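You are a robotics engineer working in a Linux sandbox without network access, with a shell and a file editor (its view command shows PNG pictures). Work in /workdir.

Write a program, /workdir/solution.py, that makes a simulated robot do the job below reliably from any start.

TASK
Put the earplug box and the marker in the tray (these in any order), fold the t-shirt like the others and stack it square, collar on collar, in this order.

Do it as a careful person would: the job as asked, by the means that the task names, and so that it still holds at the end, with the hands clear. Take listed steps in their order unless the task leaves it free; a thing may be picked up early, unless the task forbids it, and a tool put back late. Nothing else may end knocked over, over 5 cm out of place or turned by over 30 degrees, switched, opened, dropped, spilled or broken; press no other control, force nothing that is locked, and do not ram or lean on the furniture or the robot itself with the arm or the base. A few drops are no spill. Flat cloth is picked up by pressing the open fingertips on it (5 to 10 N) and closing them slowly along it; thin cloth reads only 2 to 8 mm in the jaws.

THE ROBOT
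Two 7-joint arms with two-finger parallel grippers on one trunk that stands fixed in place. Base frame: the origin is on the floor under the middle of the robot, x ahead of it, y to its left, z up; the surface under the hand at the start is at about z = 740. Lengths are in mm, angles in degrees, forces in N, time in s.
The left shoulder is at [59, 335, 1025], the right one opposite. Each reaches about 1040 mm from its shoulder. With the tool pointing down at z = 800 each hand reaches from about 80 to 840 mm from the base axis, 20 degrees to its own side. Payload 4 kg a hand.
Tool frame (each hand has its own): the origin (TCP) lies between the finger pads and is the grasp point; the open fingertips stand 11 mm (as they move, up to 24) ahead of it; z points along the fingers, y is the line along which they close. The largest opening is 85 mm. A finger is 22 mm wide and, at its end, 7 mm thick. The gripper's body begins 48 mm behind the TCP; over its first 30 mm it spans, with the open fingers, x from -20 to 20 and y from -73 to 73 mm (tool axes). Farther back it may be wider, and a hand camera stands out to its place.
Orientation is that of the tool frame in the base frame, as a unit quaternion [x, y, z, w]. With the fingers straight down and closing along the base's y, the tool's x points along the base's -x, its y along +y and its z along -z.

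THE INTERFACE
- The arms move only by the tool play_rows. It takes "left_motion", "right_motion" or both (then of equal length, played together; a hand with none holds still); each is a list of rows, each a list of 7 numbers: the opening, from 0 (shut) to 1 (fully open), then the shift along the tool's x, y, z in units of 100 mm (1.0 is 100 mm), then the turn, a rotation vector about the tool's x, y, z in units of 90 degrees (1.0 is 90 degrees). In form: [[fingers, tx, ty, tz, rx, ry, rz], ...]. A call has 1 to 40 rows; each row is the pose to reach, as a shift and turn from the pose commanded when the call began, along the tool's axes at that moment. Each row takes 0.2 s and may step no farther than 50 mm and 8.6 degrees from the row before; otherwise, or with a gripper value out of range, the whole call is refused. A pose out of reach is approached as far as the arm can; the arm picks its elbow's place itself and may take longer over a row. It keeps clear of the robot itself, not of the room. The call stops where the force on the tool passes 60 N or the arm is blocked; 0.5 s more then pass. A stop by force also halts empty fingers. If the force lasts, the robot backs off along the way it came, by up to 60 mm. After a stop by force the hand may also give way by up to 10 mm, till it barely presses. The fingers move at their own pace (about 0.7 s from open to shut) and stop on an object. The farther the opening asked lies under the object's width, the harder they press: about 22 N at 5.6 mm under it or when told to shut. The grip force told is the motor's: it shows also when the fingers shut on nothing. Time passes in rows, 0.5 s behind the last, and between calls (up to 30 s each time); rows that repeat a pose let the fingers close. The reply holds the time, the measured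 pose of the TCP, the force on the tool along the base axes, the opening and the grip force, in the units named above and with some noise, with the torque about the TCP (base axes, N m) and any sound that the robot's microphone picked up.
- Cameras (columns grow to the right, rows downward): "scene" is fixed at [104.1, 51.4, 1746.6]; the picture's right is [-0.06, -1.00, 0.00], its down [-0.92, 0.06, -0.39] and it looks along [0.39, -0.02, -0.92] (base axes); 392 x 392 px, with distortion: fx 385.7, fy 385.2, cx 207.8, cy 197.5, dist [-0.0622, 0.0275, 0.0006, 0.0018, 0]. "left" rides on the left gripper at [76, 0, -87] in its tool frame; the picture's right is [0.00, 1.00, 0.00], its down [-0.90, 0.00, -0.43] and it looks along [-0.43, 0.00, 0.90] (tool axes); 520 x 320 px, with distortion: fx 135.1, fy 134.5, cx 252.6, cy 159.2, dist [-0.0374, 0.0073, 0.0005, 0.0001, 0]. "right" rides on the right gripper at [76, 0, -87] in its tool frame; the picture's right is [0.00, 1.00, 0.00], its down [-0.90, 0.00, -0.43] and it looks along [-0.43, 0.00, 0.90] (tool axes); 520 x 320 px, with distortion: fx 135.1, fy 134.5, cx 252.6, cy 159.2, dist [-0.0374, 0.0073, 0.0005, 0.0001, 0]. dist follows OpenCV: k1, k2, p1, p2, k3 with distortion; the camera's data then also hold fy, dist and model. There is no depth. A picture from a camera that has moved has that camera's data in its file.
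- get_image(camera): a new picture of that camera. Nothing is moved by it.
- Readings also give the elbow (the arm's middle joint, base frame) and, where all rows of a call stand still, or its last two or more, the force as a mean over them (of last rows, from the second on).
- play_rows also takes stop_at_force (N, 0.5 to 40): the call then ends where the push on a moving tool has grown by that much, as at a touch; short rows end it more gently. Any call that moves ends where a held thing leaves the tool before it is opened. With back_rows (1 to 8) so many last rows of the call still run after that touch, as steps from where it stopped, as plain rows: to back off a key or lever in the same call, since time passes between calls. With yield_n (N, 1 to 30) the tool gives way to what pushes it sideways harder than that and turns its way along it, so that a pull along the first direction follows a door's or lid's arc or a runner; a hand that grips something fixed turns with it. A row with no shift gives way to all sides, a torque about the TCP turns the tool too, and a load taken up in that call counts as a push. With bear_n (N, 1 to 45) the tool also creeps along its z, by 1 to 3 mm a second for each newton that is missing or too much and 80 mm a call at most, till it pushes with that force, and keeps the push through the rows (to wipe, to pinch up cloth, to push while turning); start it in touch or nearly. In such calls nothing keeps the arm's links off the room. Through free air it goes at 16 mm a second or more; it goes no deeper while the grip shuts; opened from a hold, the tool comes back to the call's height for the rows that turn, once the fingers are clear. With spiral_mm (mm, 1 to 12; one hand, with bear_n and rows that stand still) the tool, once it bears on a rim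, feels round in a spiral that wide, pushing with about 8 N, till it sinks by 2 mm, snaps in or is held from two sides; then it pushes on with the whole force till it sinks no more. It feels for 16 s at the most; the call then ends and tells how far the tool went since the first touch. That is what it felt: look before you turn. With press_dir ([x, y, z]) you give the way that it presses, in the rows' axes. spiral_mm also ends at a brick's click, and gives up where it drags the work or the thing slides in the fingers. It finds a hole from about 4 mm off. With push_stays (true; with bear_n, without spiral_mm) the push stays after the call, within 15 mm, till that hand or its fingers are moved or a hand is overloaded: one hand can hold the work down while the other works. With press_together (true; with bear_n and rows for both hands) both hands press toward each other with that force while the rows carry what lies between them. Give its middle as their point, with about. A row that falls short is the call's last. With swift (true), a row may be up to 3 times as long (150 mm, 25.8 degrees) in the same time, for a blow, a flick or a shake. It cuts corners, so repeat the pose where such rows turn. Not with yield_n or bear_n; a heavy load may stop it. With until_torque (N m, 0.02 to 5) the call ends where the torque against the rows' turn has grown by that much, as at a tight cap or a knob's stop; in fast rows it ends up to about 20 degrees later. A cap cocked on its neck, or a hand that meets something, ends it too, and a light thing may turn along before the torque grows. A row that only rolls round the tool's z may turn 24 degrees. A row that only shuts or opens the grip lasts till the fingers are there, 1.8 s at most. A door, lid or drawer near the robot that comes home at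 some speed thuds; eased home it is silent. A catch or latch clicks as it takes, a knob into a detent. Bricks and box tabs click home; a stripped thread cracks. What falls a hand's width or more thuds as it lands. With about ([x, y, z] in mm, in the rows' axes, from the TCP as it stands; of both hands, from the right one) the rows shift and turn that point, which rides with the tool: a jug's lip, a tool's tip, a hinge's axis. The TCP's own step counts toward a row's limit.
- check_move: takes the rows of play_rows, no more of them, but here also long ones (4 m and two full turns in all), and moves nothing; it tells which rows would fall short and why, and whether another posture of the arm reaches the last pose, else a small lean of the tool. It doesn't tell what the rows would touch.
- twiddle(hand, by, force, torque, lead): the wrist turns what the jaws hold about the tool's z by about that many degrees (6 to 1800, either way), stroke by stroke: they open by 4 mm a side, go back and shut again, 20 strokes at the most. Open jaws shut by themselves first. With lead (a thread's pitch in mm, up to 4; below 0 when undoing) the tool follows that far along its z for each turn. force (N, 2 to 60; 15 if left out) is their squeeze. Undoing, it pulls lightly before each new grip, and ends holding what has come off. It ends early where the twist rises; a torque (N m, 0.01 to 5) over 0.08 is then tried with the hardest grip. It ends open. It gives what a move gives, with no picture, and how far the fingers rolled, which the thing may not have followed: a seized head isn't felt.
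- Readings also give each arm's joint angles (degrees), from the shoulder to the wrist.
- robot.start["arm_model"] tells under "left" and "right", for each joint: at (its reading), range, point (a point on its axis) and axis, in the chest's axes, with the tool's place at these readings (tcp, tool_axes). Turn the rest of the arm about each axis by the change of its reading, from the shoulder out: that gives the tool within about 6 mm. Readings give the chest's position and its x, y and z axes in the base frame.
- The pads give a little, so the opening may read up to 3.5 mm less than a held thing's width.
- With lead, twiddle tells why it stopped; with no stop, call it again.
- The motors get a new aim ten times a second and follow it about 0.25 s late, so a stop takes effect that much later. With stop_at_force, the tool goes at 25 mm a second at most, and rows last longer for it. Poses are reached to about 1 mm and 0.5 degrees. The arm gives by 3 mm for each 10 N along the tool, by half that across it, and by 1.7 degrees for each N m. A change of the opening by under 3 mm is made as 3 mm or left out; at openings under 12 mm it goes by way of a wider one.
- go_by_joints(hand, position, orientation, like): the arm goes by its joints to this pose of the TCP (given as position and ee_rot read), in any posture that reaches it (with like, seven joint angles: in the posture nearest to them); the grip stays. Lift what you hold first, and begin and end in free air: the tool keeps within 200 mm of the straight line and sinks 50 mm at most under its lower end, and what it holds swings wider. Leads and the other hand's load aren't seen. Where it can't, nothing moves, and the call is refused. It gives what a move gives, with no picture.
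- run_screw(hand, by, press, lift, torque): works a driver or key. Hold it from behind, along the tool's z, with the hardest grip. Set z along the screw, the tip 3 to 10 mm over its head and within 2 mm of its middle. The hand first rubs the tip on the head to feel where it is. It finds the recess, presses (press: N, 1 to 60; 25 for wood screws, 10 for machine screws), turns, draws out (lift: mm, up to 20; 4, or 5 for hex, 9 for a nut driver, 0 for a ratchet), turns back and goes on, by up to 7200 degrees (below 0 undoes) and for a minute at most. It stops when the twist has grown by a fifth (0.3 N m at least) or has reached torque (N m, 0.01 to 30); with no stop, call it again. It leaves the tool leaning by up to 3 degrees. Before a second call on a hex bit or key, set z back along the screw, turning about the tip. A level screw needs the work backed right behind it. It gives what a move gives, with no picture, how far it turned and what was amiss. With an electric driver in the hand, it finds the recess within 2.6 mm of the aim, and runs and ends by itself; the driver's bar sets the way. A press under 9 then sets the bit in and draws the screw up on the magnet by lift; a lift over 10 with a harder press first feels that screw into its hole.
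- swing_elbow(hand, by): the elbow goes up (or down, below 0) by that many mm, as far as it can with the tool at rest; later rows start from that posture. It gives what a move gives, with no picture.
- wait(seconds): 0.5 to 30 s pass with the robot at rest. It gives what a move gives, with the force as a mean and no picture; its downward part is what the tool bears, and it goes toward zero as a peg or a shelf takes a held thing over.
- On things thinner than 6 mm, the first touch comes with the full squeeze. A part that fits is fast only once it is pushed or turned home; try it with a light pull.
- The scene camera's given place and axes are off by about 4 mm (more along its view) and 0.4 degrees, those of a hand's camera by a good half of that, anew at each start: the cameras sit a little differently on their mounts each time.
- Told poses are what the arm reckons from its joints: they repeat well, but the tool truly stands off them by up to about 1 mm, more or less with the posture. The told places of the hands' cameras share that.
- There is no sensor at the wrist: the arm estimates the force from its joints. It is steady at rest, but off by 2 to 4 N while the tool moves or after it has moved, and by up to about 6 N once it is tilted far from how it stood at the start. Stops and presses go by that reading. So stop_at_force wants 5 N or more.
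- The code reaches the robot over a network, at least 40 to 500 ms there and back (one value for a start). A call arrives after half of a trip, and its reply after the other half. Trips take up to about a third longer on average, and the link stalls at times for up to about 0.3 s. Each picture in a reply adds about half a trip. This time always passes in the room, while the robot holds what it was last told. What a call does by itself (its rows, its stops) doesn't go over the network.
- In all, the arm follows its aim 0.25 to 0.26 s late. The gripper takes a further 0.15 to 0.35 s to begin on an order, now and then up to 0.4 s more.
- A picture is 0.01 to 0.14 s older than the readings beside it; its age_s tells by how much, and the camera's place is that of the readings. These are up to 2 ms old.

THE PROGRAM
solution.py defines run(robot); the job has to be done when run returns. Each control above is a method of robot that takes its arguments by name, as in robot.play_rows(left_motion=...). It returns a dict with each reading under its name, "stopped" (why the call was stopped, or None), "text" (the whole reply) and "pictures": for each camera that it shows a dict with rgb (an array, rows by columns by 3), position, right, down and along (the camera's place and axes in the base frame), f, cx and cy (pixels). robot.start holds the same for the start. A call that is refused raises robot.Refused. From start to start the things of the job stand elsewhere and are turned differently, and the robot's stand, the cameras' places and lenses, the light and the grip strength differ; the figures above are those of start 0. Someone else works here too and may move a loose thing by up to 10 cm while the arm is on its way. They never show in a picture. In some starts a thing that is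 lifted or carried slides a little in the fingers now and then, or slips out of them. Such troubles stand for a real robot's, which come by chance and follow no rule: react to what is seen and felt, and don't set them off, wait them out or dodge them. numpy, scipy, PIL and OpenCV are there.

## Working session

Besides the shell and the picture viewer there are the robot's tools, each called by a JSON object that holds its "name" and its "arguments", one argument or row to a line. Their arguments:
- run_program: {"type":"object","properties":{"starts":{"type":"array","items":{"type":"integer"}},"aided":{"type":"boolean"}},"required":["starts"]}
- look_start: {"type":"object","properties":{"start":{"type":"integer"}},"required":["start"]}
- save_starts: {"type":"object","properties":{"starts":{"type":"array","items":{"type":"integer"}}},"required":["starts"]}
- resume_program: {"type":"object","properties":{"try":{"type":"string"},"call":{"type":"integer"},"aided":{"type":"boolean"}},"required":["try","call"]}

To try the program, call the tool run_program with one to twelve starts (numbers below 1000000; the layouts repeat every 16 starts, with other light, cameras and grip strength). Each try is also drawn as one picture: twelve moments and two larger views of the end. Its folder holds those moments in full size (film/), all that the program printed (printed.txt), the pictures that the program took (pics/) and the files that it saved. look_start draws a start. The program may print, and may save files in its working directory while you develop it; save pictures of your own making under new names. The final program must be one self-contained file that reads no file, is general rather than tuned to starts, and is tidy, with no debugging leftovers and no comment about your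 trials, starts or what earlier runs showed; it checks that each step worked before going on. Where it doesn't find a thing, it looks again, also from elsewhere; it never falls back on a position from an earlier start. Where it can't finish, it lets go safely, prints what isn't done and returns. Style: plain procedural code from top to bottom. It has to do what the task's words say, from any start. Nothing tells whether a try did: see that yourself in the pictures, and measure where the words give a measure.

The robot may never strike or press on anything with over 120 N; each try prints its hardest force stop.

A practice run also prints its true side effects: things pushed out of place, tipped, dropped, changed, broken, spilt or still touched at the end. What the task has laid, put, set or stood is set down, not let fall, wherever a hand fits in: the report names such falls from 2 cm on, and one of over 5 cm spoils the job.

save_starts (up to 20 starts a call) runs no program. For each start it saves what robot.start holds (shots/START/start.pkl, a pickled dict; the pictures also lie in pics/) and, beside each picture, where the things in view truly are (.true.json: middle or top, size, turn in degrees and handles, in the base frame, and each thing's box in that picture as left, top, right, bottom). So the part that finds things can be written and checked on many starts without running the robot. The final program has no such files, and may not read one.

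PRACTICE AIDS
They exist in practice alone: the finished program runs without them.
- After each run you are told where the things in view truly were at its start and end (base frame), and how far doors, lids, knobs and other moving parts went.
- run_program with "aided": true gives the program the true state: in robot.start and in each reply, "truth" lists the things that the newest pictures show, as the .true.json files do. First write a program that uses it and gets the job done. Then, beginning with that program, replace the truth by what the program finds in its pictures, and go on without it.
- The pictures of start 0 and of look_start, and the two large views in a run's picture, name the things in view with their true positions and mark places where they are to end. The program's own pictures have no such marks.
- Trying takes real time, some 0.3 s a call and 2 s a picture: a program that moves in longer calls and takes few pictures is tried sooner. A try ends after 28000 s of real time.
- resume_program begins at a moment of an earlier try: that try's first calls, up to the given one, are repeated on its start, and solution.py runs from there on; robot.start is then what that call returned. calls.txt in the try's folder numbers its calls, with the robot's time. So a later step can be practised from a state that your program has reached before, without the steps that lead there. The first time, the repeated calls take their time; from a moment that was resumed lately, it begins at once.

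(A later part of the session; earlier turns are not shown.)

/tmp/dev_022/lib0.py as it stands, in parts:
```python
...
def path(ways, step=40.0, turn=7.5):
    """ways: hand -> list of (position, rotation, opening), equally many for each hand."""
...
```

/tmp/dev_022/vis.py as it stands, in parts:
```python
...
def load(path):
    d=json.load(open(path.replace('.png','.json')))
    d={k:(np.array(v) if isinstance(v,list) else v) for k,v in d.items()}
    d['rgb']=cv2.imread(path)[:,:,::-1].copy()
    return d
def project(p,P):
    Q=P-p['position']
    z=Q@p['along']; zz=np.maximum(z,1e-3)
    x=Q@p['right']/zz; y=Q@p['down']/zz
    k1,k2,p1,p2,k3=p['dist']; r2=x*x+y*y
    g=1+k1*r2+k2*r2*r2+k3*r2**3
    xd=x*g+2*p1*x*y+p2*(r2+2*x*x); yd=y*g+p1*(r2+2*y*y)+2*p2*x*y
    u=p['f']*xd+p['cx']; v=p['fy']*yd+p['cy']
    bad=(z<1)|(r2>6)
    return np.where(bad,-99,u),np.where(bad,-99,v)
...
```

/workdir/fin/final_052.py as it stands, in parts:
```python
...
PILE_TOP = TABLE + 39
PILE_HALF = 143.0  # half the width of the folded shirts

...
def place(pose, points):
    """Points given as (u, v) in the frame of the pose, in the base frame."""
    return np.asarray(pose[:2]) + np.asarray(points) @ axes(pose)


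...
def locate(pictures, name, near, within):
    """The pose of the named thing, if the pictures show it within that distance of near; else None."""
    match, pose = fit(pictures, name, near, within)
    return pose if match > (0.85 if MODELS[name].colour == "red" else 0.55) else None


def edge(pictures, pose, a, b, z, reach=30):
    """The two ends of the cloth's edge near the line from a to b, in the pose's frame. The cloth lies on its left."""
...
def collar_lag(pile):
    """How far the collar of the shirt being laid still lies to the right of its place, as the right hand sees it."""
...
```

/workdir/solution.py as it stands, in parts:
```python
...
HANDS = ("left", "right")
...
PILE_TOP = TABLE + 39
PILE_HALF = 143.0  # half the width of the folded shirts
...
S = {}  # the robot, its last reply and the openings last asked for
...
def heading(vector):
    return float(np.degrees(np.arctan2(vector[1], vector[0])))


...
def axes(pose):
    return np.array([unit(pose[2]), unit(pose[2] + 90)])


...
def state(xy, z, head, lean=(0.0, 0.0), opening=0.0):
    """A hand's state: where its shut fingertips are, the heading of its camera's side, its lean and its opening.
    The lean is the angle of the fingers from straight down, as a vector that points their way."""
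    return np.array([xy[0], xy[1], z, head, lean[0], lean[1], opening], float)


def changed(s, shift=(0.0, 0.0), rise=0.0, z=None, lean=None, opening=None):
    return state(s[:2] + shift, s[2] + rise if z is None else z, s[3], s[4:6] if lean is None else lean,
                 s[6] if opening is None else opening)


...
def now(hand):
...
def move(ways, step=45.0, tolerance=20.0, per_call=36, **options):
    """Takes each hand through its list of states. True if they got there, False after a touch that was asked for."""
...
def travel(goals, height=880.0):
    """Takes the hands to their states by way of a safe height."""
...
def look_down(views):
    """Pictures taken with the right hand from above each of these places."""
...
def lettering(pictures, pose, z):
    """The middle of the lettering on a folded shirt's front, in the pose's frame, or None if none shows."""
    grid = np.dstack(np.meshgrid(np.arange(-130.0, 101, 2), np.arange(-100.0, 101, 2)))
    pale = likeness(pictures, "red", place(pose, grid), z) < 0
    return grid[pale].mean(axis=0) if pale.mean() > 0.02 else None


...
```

```bash
cd /workdir; cat dev/endview.py; python3 dev/endview.py 052 "1148:648,-715,-88 1149:659,-724,-86 1150:646,-730,-81 1151:635,-743,-81 1152:721,-723,-80 1153:703,-731,-90 1154:635,-675,-79 1155:675,-731,-82 1156:649,-712,-90 1157:614,-736,-88 1158:611,-658,-81 1159:620,-713,-82"
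```

```text
"""endview.py RUN 'start:x,y,yaw ...' [nth]: last picture from above, in the frame of the pile's true end pose"""
import sys,glob; sys.path.insert(0,'/workdir/dev')
from vis import *
ims=[]; s=1.1; z=792.
for item in sys.argv[2].split():
    i,pose=item.split(':'); pose=[float(a) for a in pose.split(',')]
    f=sorted(glob.glob(f'/workdir/runs/{sys.argv[1]}_start{i}/pics/*_right.png'))[-1]; p=load(f)
    U,V=np.meshgrid(np.arange(210,-225,-s),np.arange(190,-190,-s),indexing='ij'); a=np.radians(pose[2]+90)
    X=pose[0]+U*np.cos(a)-V*np.sin(a); Y=pose[1]+U*np.sin(a)+V*np.cos(a)
    u,v=project(p,np.stack([X,Y,np.full_like(X,z)],-1))
    im=cv2.remap(p['rgb'][:,:,::-1].copy(),u.astype('f4'),v.astype('f4'),cv2.INTER_CUBIC).astype(np.float32)
    b,g,r=cv2.split(cv2.GaussianBlur(im,(0,0),1)); red=(np.minimum(.72*r-g,1.22*g+6-b)>0).astype('u1')
    n,lab,st,_=cv2.connectedComponentsWithStats(red); m=lab==1+st[1:,4].argmax()
    print(i,'near %d far %d left %d right %d'%(U[m].min(),U[m].max(),V[m].max(),V[m].min()),'size %d x %d'%(np.ptp(V[m]),np.ptp(U[m])),'left/right at u=-150,0,120:',[(int(V[m&(abs(U-k)<2)].max()),int(V[m&(abs(U-k)<2)].min())) for k in (-150,0,120)])
    im=np.clip(im*min(2.2,210/np.percentile(im[:,:,2],70)),0,255).astype(np.uint8)
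    for uu in (-186,186): im[int((210-uu)/s),::5]=(0,255,255)
    for vv in (-143,0,143): im[::5 if vv else 12,int((190-vv)/s)]=(0,255,255)
    cv2.putText(im,i,(3,im.shape[0]-5),0,.5,(255,255,255)); ims.append(im)
while len(ims)%4: ims.append(ims[0]*0)
cv2.imwrite('/tmp/s.png',np.vstack([np.hstack(ims[r:r+4]) for r in range(0,len(ims),4)]))
1148 near -193 far 186 left 143 right -149 size 293 x 380 left/right at u=-150,0,120: [(140, -147), (140, -145), (141, -142)]
1149 near -189 far 181 left 136 right -148 size 284 x 370 left/right at u=-150,0,120: [(136, -147), (133, -146), (136, -145)]
1150 near -170 far 185 left 146 right -139 size 285 x 356 left/right at u=-150,0,120: [(137, -137), (137, -136), (146, -127)]
1151 near -184 far 184 left 170 right -133 size 303 x 369 left/right at u=-150,0,120: [(154, -128), (155, -132), (170, -132)]
1152 near -178 far 182 left 147 right -139 size 287 x 360 left/right at u=-150,0,120: [(140, -137), (142, -139), (146, -138)]
1153 near -181 far 179 left 150 right -147 size 298 x 360 left/right at u=-150,0,120: [(135, -145), (146, -145), (147, -139)]
1154 near -183 far 181 left 137 right -150 size 288 x 365 left/right at u=-150,0,120: [(130, -150), (133, -145), (136, -144)]
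1155 near -183 far 183 left 135 right -157 size 292 x 367 left/right at u=-150,0,120: [(132, -157), (130, -153), (133, -152)]
1156 near -185 far 184 left 138 right -158 size 296 x 370 left/right at u=-150,0,120: [(135, -157), (136, -154), (138, -153)]
1157 near -193 far 186 left 153 right -149 size 303 x 380 left/right at u=-150,0,120: [(153, -147), (132, -149), (130, -147)]
1158 near -191 far 189 left 144 right -159 size 304 x 380 left/right at u=-150,0,120: [(143, -158), (139, -153), (139, -150)]
1159 near -180 far 191 left 151 right -136 size 288 x 371 left/right at u=-150,0,120: [(148, -134), (150, -133), (148, -125)]
```

View /tmp/s.png

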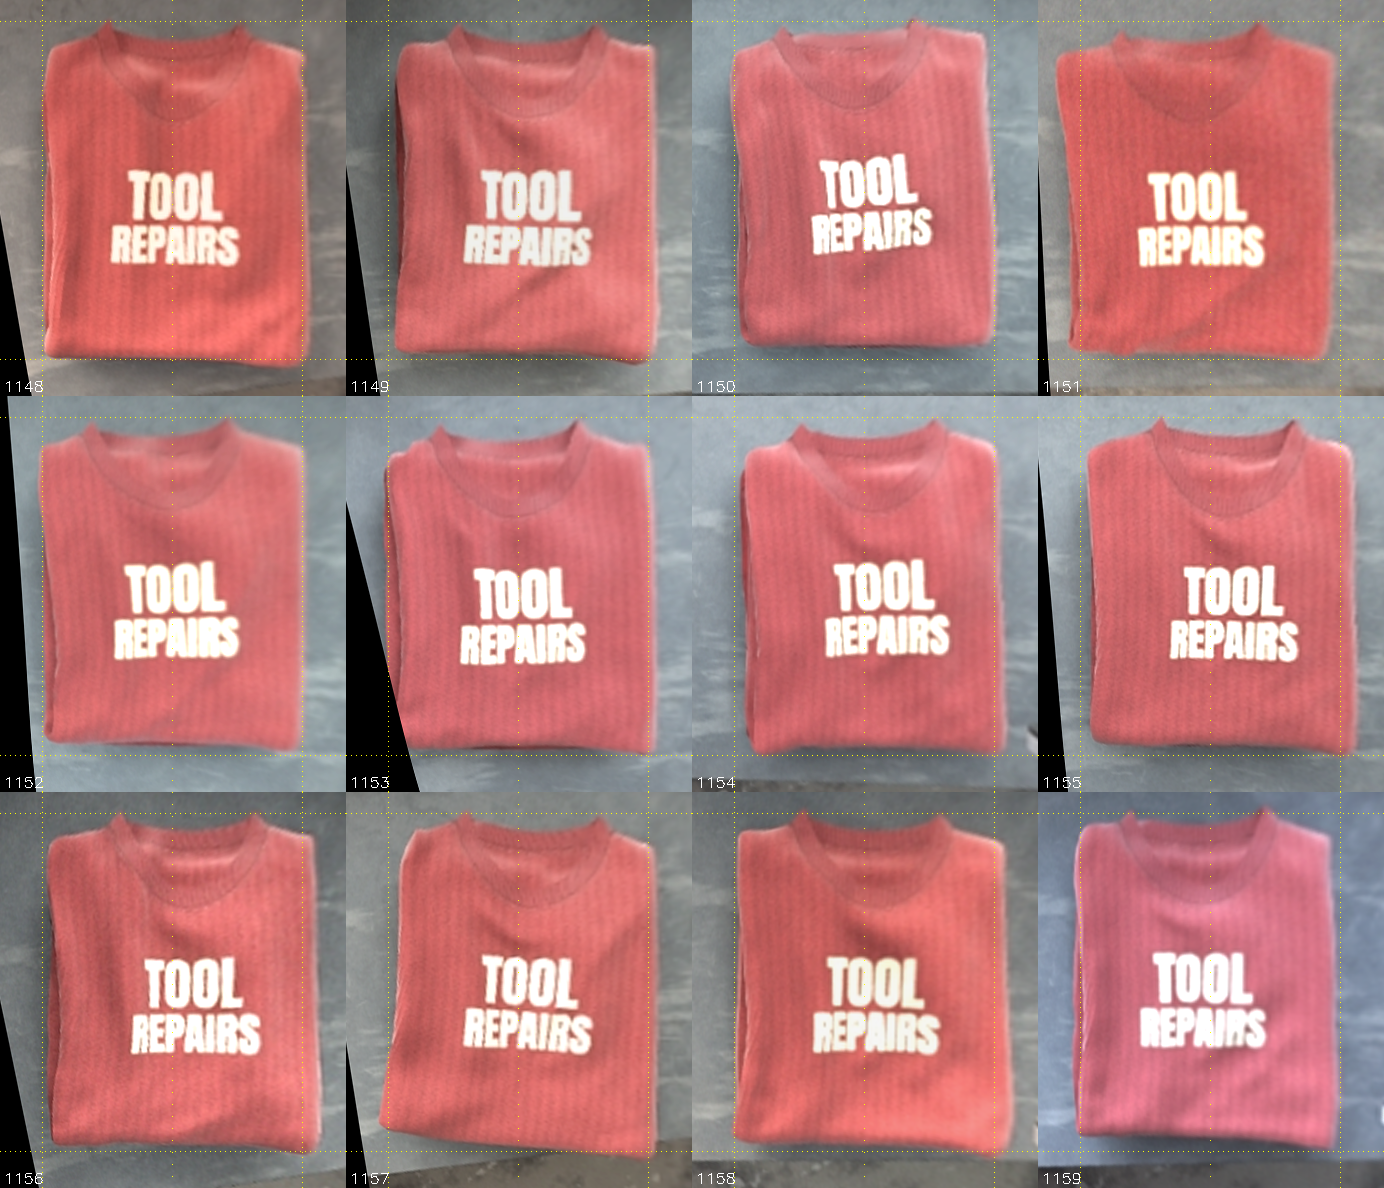

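View /workdir/runs/052_start1151/film.png

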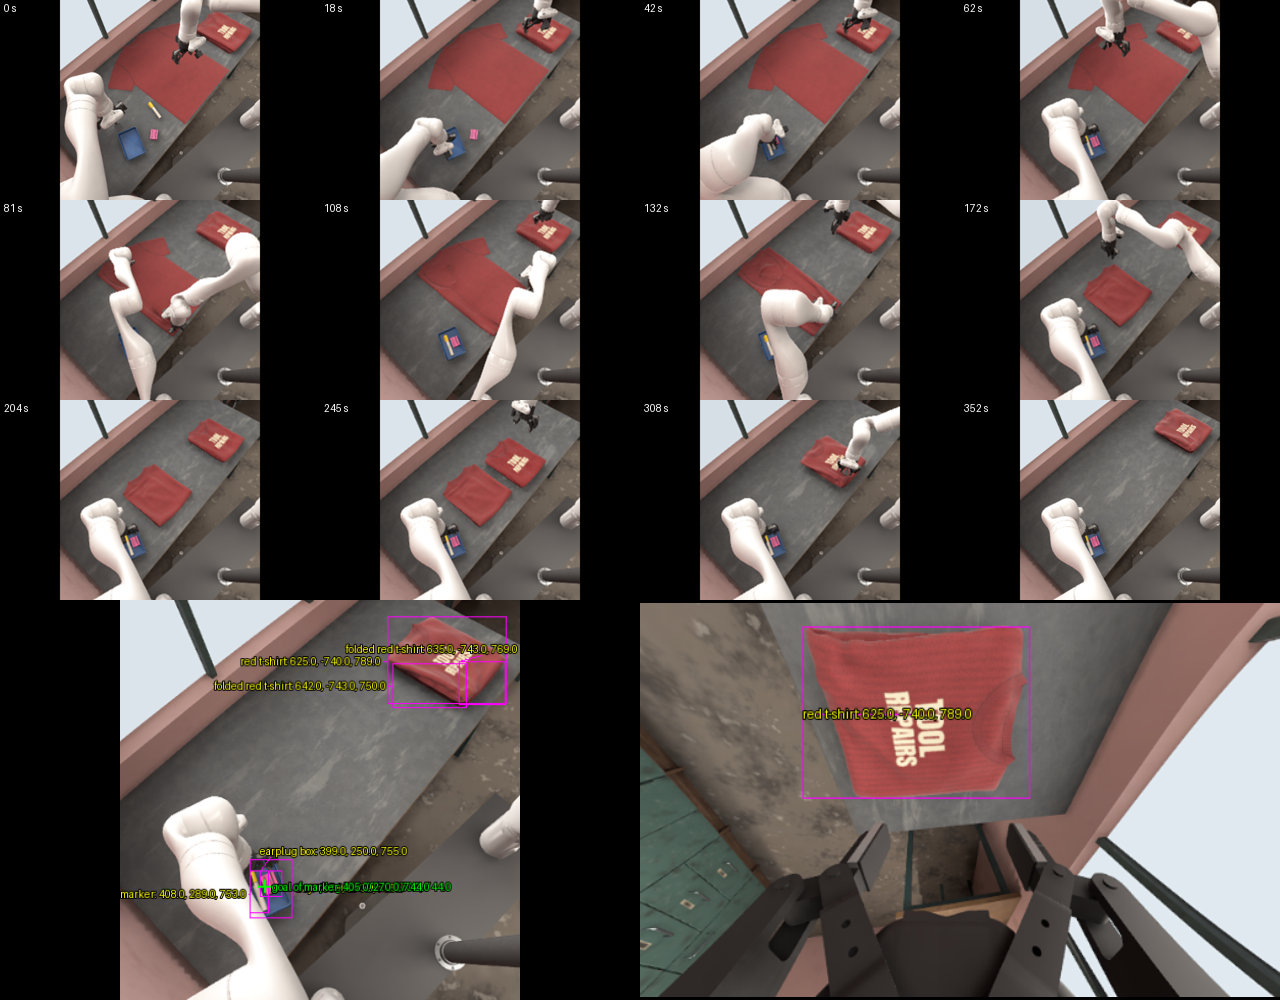

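```bash
cd /workdir; ls runs/052_start1151/pics | tail -40; tail -60 runs/052_start1151/calls.txt | cut -c1-170; cat runs/052_start1151/printed.txt
```

```text
068_right.json
068_right.png
072_left.json
072_left.png
080_right.json
080_right.png
096_right.json
096_right.png
100_left.json
100_left.png
101_right.json
101_right.png
106_right.json
106_right.png
113_right.json
113_right.png
116_right.json
116_right.png
125_right.json
125_right.png
133_right.json
133_right.png
142_right.json
142_right.png
144_right.json
144_right.png
147_left.json
147_left.png
154_right.json
154_right.png
157_right.json
157_right.png
164_right.json
164_right.png
180_right.json
180_right.png
188_right.json
188_right.png
196_right.json
196_right.png
101 214.2 s play_rows
102 217.7 s play_rows
103 219.4 s play_rows
104 225.1 s play_rows
105 225.3 s get_image
106 231.2 s play_rows
107 232.5 s play_rows
108 235.7 s play_rows
109 237.8 s play_rows
110 239.5 s play_rows
111 245.2 s play_rows
112 245.4 s get_image
113 248.4 s play_rows
114 248.6 s get_image
115 252.8 s play_rows
116 254.9 s play_rows
117 255.1 s get_image
118 256.7 s play_rows
119 260.0 s play_rows
120 262.0 s play_rows
121 265.1 s play_rows
122 267.5 s play_rows
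123 267.7 s get_image
124 269.3 s play_rows
125 272.6 s play_rows
126 272.8 s get_image
127 276.4 s play_rows
128 280.5 s play_rows
129 281.6 s play_rows
130 283.4 s play_rows
131 285.5 s play_rows
132 285.7 s get_image
133 287.1 s play_rows
134 288.5 s play_rows
135 291.0 s play_rows
136 293.9 s play_rows
137 295.8 s play_rows
138 297.2 s play_rows
139 299.7 s play_rows
140 303.2 s play_rows
141 307.5 s play_rows
142 310.6 s play_rows
143 313.3 s play_rows
144 316.0 s play_rows
145 318.3 s play_rows
146 318.5 s get_image
147 321.8 s play_rows
148 323.1 s play_rows
149 326.3 s play_rows
150 332.2 s play_rows
151 333.9 s play_rows
152 336.3 s play_rows
153 336.5 s get_image
154 339.9 s play_rows
155 341.0 s play_rows
156 344.2 s play_rows
157 346.7 s play_rows
158 349.1 s play_rows
159 351.8 s play_rows
160 352.0 s get_image
Not done: the t-shirt is not square on the pile.
```

View /workdir/runs/052_start1154/film.png

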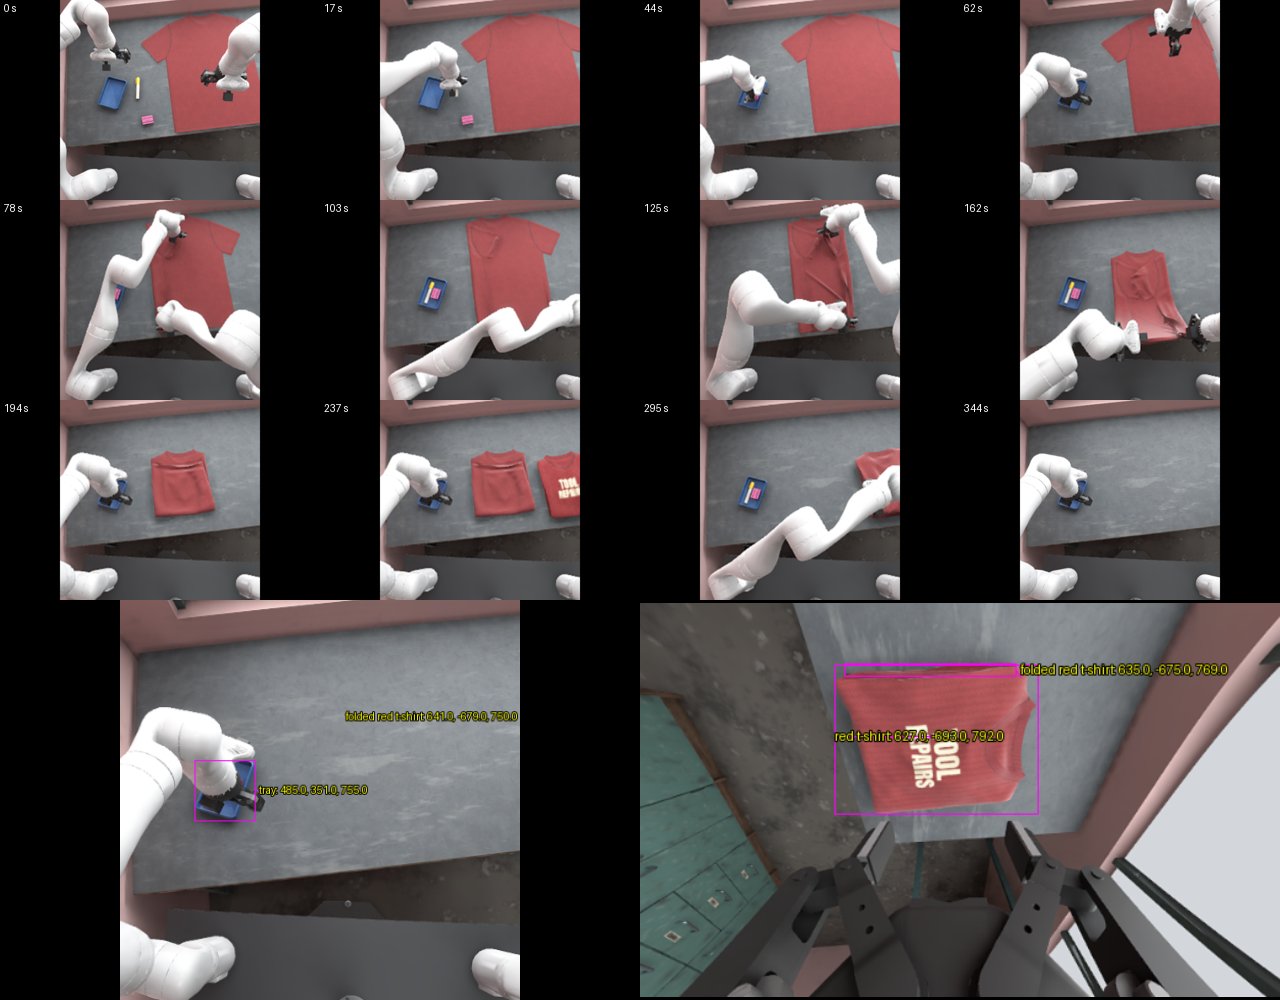

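```bash
cd /workdir; cat dev/vis.py | head -40; cat > /tmp/lag.py <<'E'
import sys,glob,json; sys.path.insert(0,'/workdir/dev'); sys.path.insert(0,'/workdir')
import numpy as np, cv2
from vis import load, project
import importlib.util
spec=importlib.util.spec_from_file_location('sol','/workdir/fin/final_052.py'); sol=importlib.util.module_from_spec(spec); spec.loader.exec_module(sol)
def pic(f,op=85):
    p=load(f); p=dict(p); p['opening']=op
    for k in ('position','right','down','along'): p[k]=np.array(p[k],float)
    return p
run=sys.argv[1]; rows=[]
def view(p,pose,z,s=1.3):
    U,V=np.meshgrid(np.arange(230,-225,-s),np.arange(210,-190,-s),indexing='ij')
    P=sol.place(pose,np.dstack([U,V]))
    u,v=project(p,np.dstack([P,np.full(U.shape,z)]))
    im=cv2.remap(p['rgb'][:,:,::-1].copy(),u.astype('f4'),v.astype('f4'),cv2.INTER_CUBIC).astype(np.float32)
    im=np.clip(im*min(2.2,210/np.percentile(im[:,:,2],80)),0,255).astype(np.uint8)
    for uu in (-186,186): im[int((230-uu)/s),::5]=(0,255,255)
    for vv in (-143,0,70,143): im[::5 if abs(vv)>100 else 12,int((210-vv)/s)]=(0,255,255)
    return im
for st in sys.argv[2:]:
    fs=sorted(glob.glob(f'/workdir/runs/{run}_start{st}/pics/*.png')); fs=[f for f in fs if 'scene' not in f]
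    li=max(i for i,f in enumerate(fs) if f.endswith('left.png'))
    fp,fk,fl,fa=fs[li-2],fs[li-1],fs[li+3],fs[li+4]
    pp=pic(fp); near=pp['position'][:2]+[0,-76]
    pile=sol.locate([pp],'pile',near,150)
    pl=pic(fl,8); sol.look=lambda h: pl
    lag=sol.collar_lag(pile); pull=np.clip(9+.6*lag,0,32)
    pa=pic(fa)
    sides = np.array([((140, 143), (-160, 143)), ((-186, 120), (-186, -120)),((-160, -143), (140, -143)), ((164, -40), (164, 40))])
    E=[sol.edge([pa],pile,*s,791) - s for s in sides]
    pk=pic(fk); packet=sol.locate([pk],'folded shirt',pk['position'][:2]+[0,-76],150)
    l=sol.edge([pk],packet,(130,160),(-160,160),752,40); r=sol.edge([pk],packet,(-160,-160),(130,-160),752,40)
    print(st,np.round(pile),'lag %.0f pull %.0f'%(lag,pull),'left far/near',E[0][:,1].round(),'right near/far',E[2][:,1].round(),'near',E[1][:,0].round(),'neck',E[3][:,0].round(),'packet w far/near %.0f %.0f'%(l[0,1]-r[1,1],l[1,1]-r[0,1]))
    ims=[view(pk,packet,752),view(pl,pile,787),view(pa,pile,791)]
    cv2.putText(ims[0],st,(3,15),0,.5,(255,255,255)); rows.append(np.hstack(ims))
cv2.imwrite('/tmp/s.png',np.vstack(rows[:4]))
E
python3 /tmp/lag.py 052 1151 1150 1155 1159 1148 1149 1152 1153 1154 1156 1157 1158
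```

```text
import numpy as np, cv2, json, pickle
def load(path):
    d=json.load(open(path.replace('.png','.json')))
    d={k:(np.array(v) if isinstance(v,list) else v) for k,v in d.items()}
    d['rgb']=cv2.imread(path)[:,:,::-1].copy()
    return d
def project(p,P):
    Q=P-p['position']
    z=Q@p['along']; zz=np.maximum(z,1e-3)
    x=Q@p['right']/zz; y=Q@p['down']/zz
    k1,k2,p1,p2,k3=p['dist']; r2=x*x+y*y
    g=1+k1*r2+k2*r2*r2+k3*r2**3
    xd=x*g+2*p1*x*y+p2*(r2+2*x*x); yd=y*g+p1*(r2+2*y*y)+2*p2*x*y
    u=p['f']*xd+p['cx']; v=p['fy']*yd+p['cy']
    bad=(z<1)|(r2>6)
    return np.where(bad,-99,u),np.where(bad,-99,v)
def ortho(p,z=742,x0=150,x1=1200,y0=-1150,y1=550,s=1.5,grid=True):
    xs=np.arange(x1,x0,-s); ys=np.arange(y1,y0,-s)
    X,Y=np.meshgrid(xs,ys,indexing='ij')
    u,v=project(p,np.stack([X,Y,np.full_like(X,z,dtype=float)],-1))
    im=cv2.remap(p['rgb'][:,:,::-1].copy(),u.astype('f4'),v.astype('f4'),cv2.INTER_CUBIC)
    if grid:
        for x in range(int(np.ceil(x0/100))*100,int(x1),100):
            r=int((x1-x)/s); im[r:r+1,::4]=(0,255,255); cv2.putText(im,str(x),(0,r),0,0.4,(0,255,255))
        for y in range(int(np.ceil(y0/100))*100,int(y1),100):
            c=int((y1-y)/s); im[::4,c:c+1]=(0,255,255); cv2.putText(im,str(y),(c,12),0,0.4,(0,255,255))
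    return im
1151 [ 572. -379.   10.] lag 20 pull 21 left far/near [26. 12.] right near/far [13. 12.] near [14.  6.] neck [14.  3.] packet w far/near 312 314
1150 [ 605. -375.    4.] lag -7 pull 5 left far/near [11.  4.] right near/far [ 8. 24.] near [17. 15.] neck [11.  8.] packet w far/near 305 309
1155 [ 606. -375.    7.] lag 16 pull 19 left far/near [5. 4.] right near/far [-1.  5.] near [16. 12.] neck [5. 9.] packet w far/near 320 313
1159 [ 575. -372.    8.] lag 13 pull 17 left far/near [ 9. 14.] right near/far [ 9. 16.] near [20.  3.] neck [13.  7.] packet w far/near 302 311
1148 [ 605. -359.    2.] lag 12 pull 16 left far/near [12. 13.] right near/far [ 7. 11.] near [ 7. -7.] neck [10.  8.] packet w far/near 310 309
1149 [ 606. -359.    3.] lag 8 pull 14 left far/near [3. 8.] right near/far [ 8. 11.] near [14.  6.] neck [5. 6.] packet w far/near 315 310
1152 [ 653. -370.    3.] lag -5 pull 6 left far/near [10.  3.] right near/far [8. 8.] near [18. 12.] neck [13.  3.] packet w far/near 307 317
1153 [ 664. -386.    1.] lag -6 pull 5 left far/near [14.  9.] right near/far [0. 4.] near [14. 11.] neck [11.  2.] packet w far/near 305 317
1154 [ 568. -363.   13.] lag 1 pull 10 left far/near [-1.  3.] right near/far [ 7. 10.] near [19. 12.] neck [9. 6.] packet w far/near 295 316
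1156 [ 604. -399.    1.] lag 27 pull 25 left far/near [10. 13.] right near/far [3. 5.] near [15.  7.] neck [8. 9.] packet w far/near 320 321
1157 [ 602. -371.    2.] lag 19 pull 21 left far/near [-4. 17.] right near/far [3. 6.] near [15. -6.] neck [4. 8.] packet w far/near 316 311
1158 [ 570. -362.   10.] lag 17 pull 19 left far/near [ 5. 12.] right near/far [-4.  3.] near [15.  3.] neck [7. 9.] packet w far/near 313 324
```

View /tmp/s.png

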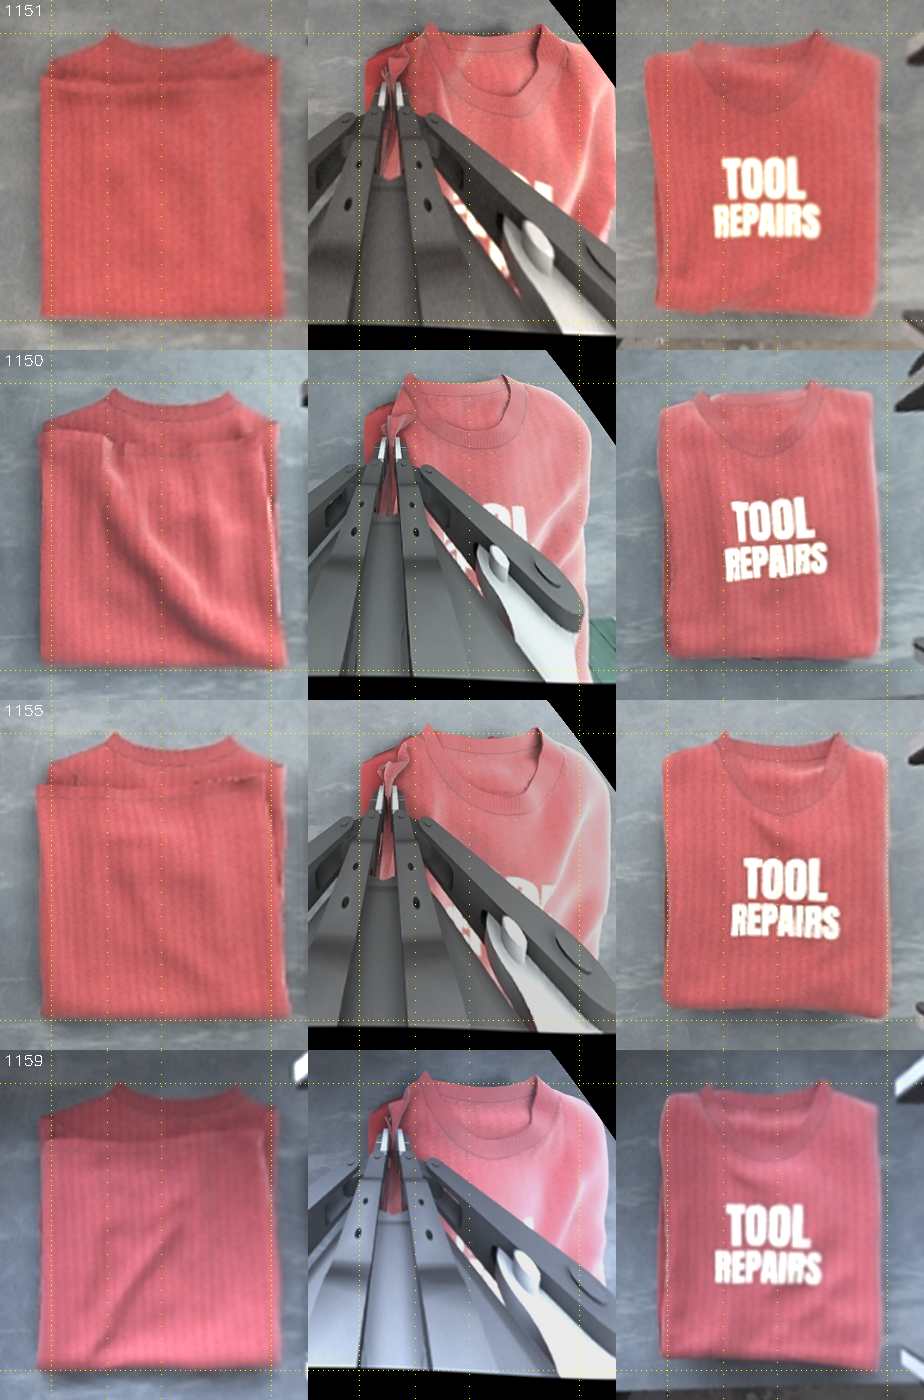

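```bash
cd /workdir; cat > /tmp/piles.py <<'E'
import sys,glob,json; sys.path.insert(0,'/workdir/dev'); sys.path.insert(0,'/workdir')
import numpy as np
from vis import load
import importlib.util
spec=importlib.util.spec_from_file_location('sol','/workdir/fin/final_052.py'); sol=importlib.util.module_from_spec(spec); spec.loader.exec_module(sol)
def pic(f,op=85):
    p=dict(load(f)); p['opening']=op; return p
for item in sys.argv[1:]:
    run,st=item.split(':')
    fs=sorted(glob.glob(f'/workdir/runs/{run}_start{st}/pics/*.png')); fs=[f for f in fs if 'scene' not in f]
    li=max(i for i,f in enumerate(fs) if f.endswith('left.png'))
    pp=pic(fs[li-2]); pile=sol.locate([pp],'pile',pp['position'][:2]+[0,-76],150)
    calls=[l.split() for l in open(f'/workdir/runs/{run}_start{st}/calls.txt') if 'get_image' in l]
    after=len(fs)-(li+4)
    sides = np.array([((140, 143), (-160, 143)), ((-186, 120), (-186, -120)),((-160, -143), (140, -143)), ((164, -40), (164, 40))])
    out=[]
    for f in fs[li+4:]:
        try:
            E=[sol.edge([pic(f)],pile,*s,791) - s for s in sides]; out.append((E[0][:,1].round().tolist(),E[2][:,1].round().tolist()))
        except Exception: pass
    print(item,pile.round(2).tolist(),'call',calls[-after][0],out)
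E
python3 /tmp/piles.py 052:1151 052:1150 052:1157 $(for s in 523 524 525 526 527 528 529 531 532 533 534 535; do echo 051:$s; done) $(for s in 1136 1137 1138 1139 1140 1141 1142 1143 1144 1145 1146 1147; do echo 050:$s; done)
```

```text
052:1151 [571.78, -379.27, 9.92] call 146 [([26.0, 12.0], [13.0, 12.0])]
052:1150 [604.52, -375.34, 4.29] call 146 [([11.0, 4.0], [8.0, 24.0])]
052:1157 [601.85, -370.81, 2.12] call 146 [([-4.0, 17.0], [3.0, 6.0])]
051:523 [611.48, -358.32, 6.29] call 143 [([10.0, 14.0], [14.0, 14.0]), ([10.0, 12.0], [15.0, 11.0]), ([11.0, 13.0], [15.0, 14.0]), ([10.0, 9.0], [13.0, 12.0]), ([10.0, 9.0], [13.0, 12.0])]
051:524 [605.56, -371.86, 2.05] call 148 [([14.0, 22.0], [17.0, 10.0]), ([14.0, 24.0], [20.0, 14.0]), ([13.0, 24.0], [17.0, 13.0]), ([15.0, 24.0], [18.0, 13.0]), ([16.0, 24.0], [18.0, 13.0])]
051:525 [606.52, -363.47, 3.51] call 143 [([6.0, 17.0], [13.0, 15.0]), ([5.0, 14.0], [10.0, 14.0]), ([5.0, 15.0], [12.0, 19.0]), ([4.0, 15.0], [11.0, 18.0]), ([4.0, 15.0], [11.0, 18.0])]
051:526 [603.65, -374.17, 3.71] call 147 [([14.0, 13.0], [6.0, 8.0]), ([13.0, 13.0], [6.0, 8.0]), ([12.0, 14.0], [4.0, 7.0]), ([13.0, 13.0], [5.0, 9.0]), ([13.0, 13.0], [5.0, 8.0])]
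051:527 [576.45, -383.61, 9.1] call 147 [([10.0, 18.0], [4.0, -0.0]), ([8.0, 19.0], [-1.0, 1.0]), ([8.0, 19.0], [-0.0, 2.0]), ([5.0, 19.0], [-1.0, 1.0]), ([4.0, 18.0], [-1.0, 2.0])]
051:528 [655.84, -389.61, 3.09] call 142 [([12.0, 3.0], [18.0, 15.0]), ([11.0, 6.0], [21.0, 14.0]), ([9.0, 5.0], [16.0, 15.0]), ([14.0, 5.0], [17.0, 16.0]), ([14.0, 5.0], [17.0, 15.0])]
051:529 [690.2, -400.96, 0.12] call 147 [([0.0, 15.0], [-5.0, 7.0]), ([1.0, 14.0], [-7.0, 7.0]), ([1.0, 15.0], [-3.0, 7.0]), ([1.0, 14.0], [-5.0, 8.0]), ([1.0, 14.0], [-4.0, 8.0])]
051:531 [604.46, -365.75, 7.74] call 147 [([3.0, 14.0], [8.0, 9.0]), ([3.0, 15.0], [10.0, 12.0]), ([1.0, 12.0], [9.0, 10.0]), ([4.0, 12.0], [9.0, 11.0]), ([4.0, 12.0], [9.0, 11.0])]
051:532 [612.17, -405.83, -0.93] call 149 [([12.0, 18.0], [7.0, 8.0]), ([12.0, 17.0], [7.0, 5.0]), ([12.0, 18.0], [8.0, 10.0]), ([10.0, 18.0], [8.0, 7.0]), ([11.0, 18.0], [7.0, 8.0])]
051:533 [599.13, -374.68, 1.79] call 143 [([8.0, 12.0], [4.0, 6.0]), ([8.0, 12.0], [5.0, 9.0]), ([9.0, 11.0], [3.0, 9.0]), ([10.0, 11.0], [4.0, 10.0]), ([10.0, 11.0], [5.0, 9.0])]
051:534 [569.64, -373.98, 9.63] call 142 [([20.0, 2.0], [-4.0, 1.0]), ([19.0, 1.0], [-9.0, 0.0]), ([19.0, 1.0], [-8.0, 1.0]), ([16.0, -1.0], [-9.0, -1.0]), ([16.0, -0.0], [-8.0, -0.0])]
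051:535 [575.22, -394.95, 7.71] call 143 [([5.0, 12.0], [17.0, 18.0]), ([5.0, 13.0], [20.0, 21.0]), ([5.0, 12.0], [18.0, 21.0]), ([8.0, 13.0], [19.0, 22.0]), ([8.0, 12.0], [19.0, 21.0])]
050:1136 [634.71, -394.9, 5.22] call 147 [([-1.0, -9.0], [4.0, 7.0])]
050:1137 [672.8, -386.67, 0.25] call 146 [([-6.0, 2.0], [-3.0, 3.0])]
050:1138 [571.51, -383.94, 12.4] call 146 [([13.0, 23.0], [11.0, 9.0])]
050:1139 [606.57, -373.55, 6.96] call 147 [([4.0, 2.0], [7.0, 10.0])]
050:1140 [609.08, -384.78, -0.4] call 146 [([15.0, 15.0], [9.0, 14.0])]
050:1141 [596.97, -362.73, 3.66] call 147 [([2.0, 5.0], [10.0, 20.0])]
050:1142 [569.81, -362.23, 10.81] call 149 [([-0.0, -9.0], [-1.0, 2.0])]
050:1143 [573.45, -382.63, 8.48] call 146 [([-9.0, -1.0], [7.0, 8.0])]
050:1144 [568.4, -398.13, 14.48] call 143 [([-1.0, -3.0], [-9.0, -2.0])]
050:1145 [569.9, -384.08, 8.99] call 146 [([-6.0, 6.0], [14.0, 6.0])]
050:1146 [603.96, -387.42, 1.6] call 147 [([20.0, 9.0], [13.0, 17.0])]
050:1147 [612.44, -362.79, 6.35] call 146 [([7.0, 12.0], [15.0, 13.0])]
```

```bash
cd /workdir; cat > dev/x_tug.py <<'E'


PILES = [[571.78, -379.27, 9.92], [604.52, -375.34, 4.29], [605.56, -371.86, 2.05], [571.51, -383.94, 12.4], [603.96, -387.42, 1.6]]
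SIDES = np.array([((140, PILE_HALF), (-160, PILE_HALF)), ((-186, 120), (-186, -120)),
                  ((-160, -PILE_HALF), (140, -PILE_HALF)), ((164, -40), (164, 40))])


def offsets(pictures, pile):
    return np.array([edge(pictures, pile, *side, PILE_TOP + 12) - side for side in SIDES])


def tug(pile, spot, height, way):
    down = state(place(pile, spot), PILE_TOP + height, pile[2] + heading(way) % 180, opening=40)
    drawn = changed(down, way @ axes(pile))
    travel({"right": changed(down, z=850)})
    move({"right": [down, down, down]}, step=15)
    print("  force", S["last"]["right_wrist_force"])
    move({"right": [drawn, changed(drawn, z=850)]}, step=15)


def run(robot):
    S.update(robot=robot, last=robot.start, opening={hand: robot.start[hand + "_gripper_width"] for hand in HANDS})
    here = now("right")[:2]
    pile = np.array(min(PILES, key=lambda p: np.linalg.norm(here - p[:2])))
    print(pile, here)
    for k in range(4):
        pictures = look_down([pile[:2]])
        off = offsets(pictures, pile)
        left, right = off[0, ::-1, 1], off[2, :, 1]
        print("left near/far", left.round(), "right near/far", right.round(), "near", off[1, :, 0].round(), "neck", off[3, :, 0].round(), lettering(pictures, pile, PILE_TOP + 30))
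        ends = np.maximum(left, right)
        if ends.max() < 15 or k == 3:
            break
        end = ends.argmax()
        tug(pile, ((-130, -85), (95, -85))[end], (10, 8)[end], np.array([0.0, -20.0]))
E
cat fin/final_052.py dev/x_tug.py > solution.py; python3 -c "import ast;ast.parse(open('/workdir/solution.py').read())"
```

```text
(no output)
```

{"name": "resume_program", "arguments": {
  "try": "052_start1151",
  "call": 146
}}

```text
start 1151: the program ran to its end; ended at 347 s after 17 calls; force stops 0; side effects: ws pile was pushed out of place; picture: runs/053_start1151/film.png
truly, at the start (base frame, mm): earplug box middle [362.0, 144.0, 751.0], turned -46.0 degrees; tray inside top [405.0, 270.0, 744.0], turned -106.0 degrees; marker middle [475.0, 45.0, 749.0], turned -6.0 degrees; red t-shirt middle [694.0, -223.0, 742.0], its own corners (two of the hem, then the upper outer ends) [[370.0, -526.0, 742.0], [292.0, -35.0, 742.0], [817.0, 163.0, 741.0], [930.0, -552.0, 741.0]], the middle of its top edge [1003.0, -174.0, 742.0], 100% lying open; tray middle [405.0, 270.0, 755.0], turned -106.0 degrees
truly, at the end (base frame, mm): earplug box middle [399.0, 250.0, 755.0], turned -16.0 degrees; tray inside top [405.0, 270.0, 744.0], turned -106.0 degrees; marker middle [408.0, 289.0, 753.0], turned -16.0 degrees; red t-shirt middle [568.0, -377.0, 789.0], its own corners (two of the hem, then the upper outer ends) [[705.0, -303.0, 793.0], [718.0, -405.0, 781.0], [632.0, -449.0, 791.0], [652.0, -408.0, 795.0]], the middle of its top edge [748.0, -349.0, 781.0], 30% lying open; tray middle [405.0, 270.0, 755.0], turned -106.0 degrees; folded red t-shirt middle [576.0, -378.0, 769.0], turned -81.0 degrees; folded red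 t-shirt middle [583.0, -386.0, 750.0], turned -82.0 degrees
[ 571.78 -379.27    9.92] [ 570.9 -379.9]
left near/far [12. 27.] right near/far [13. 12.] near [14.  5.] neck [14.  3.] [-28.94562447  19.10365336]
  force [0.0, 0.0, 4.1]
left near/far [14. 22.] right near/far [14.  4.] near [14.  4.] neck [12.  7.] [-28.03245614  12.91578947]
  force [-0.5, 1.4, 4.1]
left near/far [17. 17.] right near/far [15.  1.] near [16.  3.] neck [9. 7.] [-28.22633003   8.12353472]
  force [-0.4, 1.2, 5.0]
left near/far [17. 16.] right near/far [15. -4.] near [18.  2.] neck [6. 9.] [-25.95825603   3.28200371]
```

```bash
cd /workdir; sed -i 's/        end = ends.argmax()/        end = 0/; s/if ends.max() < 15 or k == 3:/if k == 2:/' dev/x_tug.py; cat fin/final_052.py dev/x_tug.py > solution.py
```

```text
(no output)
```

{"name": "resume_program", "arguments": {
  "try": "052_start1151",
  "call": 146
}}

```text
start 1151: the program ran to its end; ended at 339 s after 12 calls; force stops 0; side effects: ws pile was pushed out of place; picture: runs/054_start1151/film.png
truly, at the start (base frame, mm): earplug box middle [362.0, 144.0, 751.0], turned -46.0 degrees; tray inside top [405.0, 270.0, 744.0], turned -106.0 degrees; marker middle [475.0, 45.0, 749.0], turned -6.0 degrees; red t-shirt middle [694.0, -223.0, 742.0], its own corners (two of the hem, then the upper outer ends) [[370.0, -526.0, 742.0], [292.0, -35.0, 742.0], [817.0, 163.0, 741.0], [930.0, -552.0, 741.0]], the middle of its top edge [1003.0, -174.0, 742.0], 100% lying open; tray middle [405.0, 270.0, 755.0], turned -106.0 degrees
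truly, at the end (base frame, mm): earplug box middle [399.0, 250.0, 755.0], turned -16.0 degrees; tray inside top [405.0, 270.0, 744.0], turned -106.0 degrees; marker middle [408.0, 289.0, 753.0], turned -16.0 degrees; red t-shirt middle [564.0, -382.0, 790.0], its own corners (two of the hem, then the upper outer ends) [[695.0, -297.0, 796.0], [716.0, -403.0, 782.0], [632.0, -450.0, 797.0], [649.0, -411.0, 799.0]], the middle of its top edge [740.0, -333.0, 781.0], 29% lying open; tray middle [405.0, 270.0, 755.0], turned -106.0 degrees; folded red t-shirt middle [576.0, -378.0, 769.0], turned -81.0 degrees; folded red t-shirt middle [583.0, -386.0, 750.0], turned -82.0 degrees
[ 571.78 -379.27    9.92] [ 571.  -379.8]
left near/far [13. 26.] right near/far [14. 12.] near [14.  5.] neck [14.  3.] [-28.9279661   19.46440678]
  force [0.6, -0.1, 1.9]
left near/far [ 8. 26.] right near/far [ 6. 11.] near [14.  7.] neck [12.  1.] [-32.61236674  11.43113006]
  force [0.1, 0.1, 2.8]
left near/far [ 1. 22.] right near/far [0. 9.] near [10.  9.] neck [11.  0.] [-35.96789185   3.48457964]
```

```bash
cd /workdir; cp fin/final_052.py solution.py; cat > /tmp/v.py <<'E'
import sys,glob; sys.path.insert(0,'/workdir/dev')
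from vis import *
rows=[]
for run in ('053','054'):
    ims=[]
    for f in sorted(glob.glob(f'/workdir/runs/{run}_start1151/pics/*_right.png'))[-4 if run=='053' else -3:]:
        p=load(f); s=1.2
        U,V=np.meshgrid(np.arange(210,-225,-s),np.arange(190,-190,-s),indexing='ij'); a=np.radians(9.92)
        X=571.78+U*np.cos(a)-V*np.sin(a); Y=-379.27+U*np.sin(a)+V*np.cos(a)
        u,v=project(p,np.stack([X,Y,np.full_like(X,791)],-1))
        im=cv2.remap(p['rgb'][:,:,::-1].copy(),u.astype('f4'),v.astype('f4'),cv2.INTER_CUBIC).astype(np.float32)
        im=np.clip(im*min(2.2,210/np.percentile(im[:,:,2],70)),0,255).astype(np.uint8)
        for uu in (-186,186): im[int((210-uu)/s),::5]=(0,255,255)
        for vv in (-143,143): im[::5,int((190-vv)/s)]=(0,255,255)
        ims.append(im)
    while len(ims)<4: ims.append(ims[0]*0)
    rows.append(np.hstack(ims))
cv2.imwrite('/tmp/s.png',np.vstack(rows))
E
python3 /tmp/v.py
```

```text
(no output)
```

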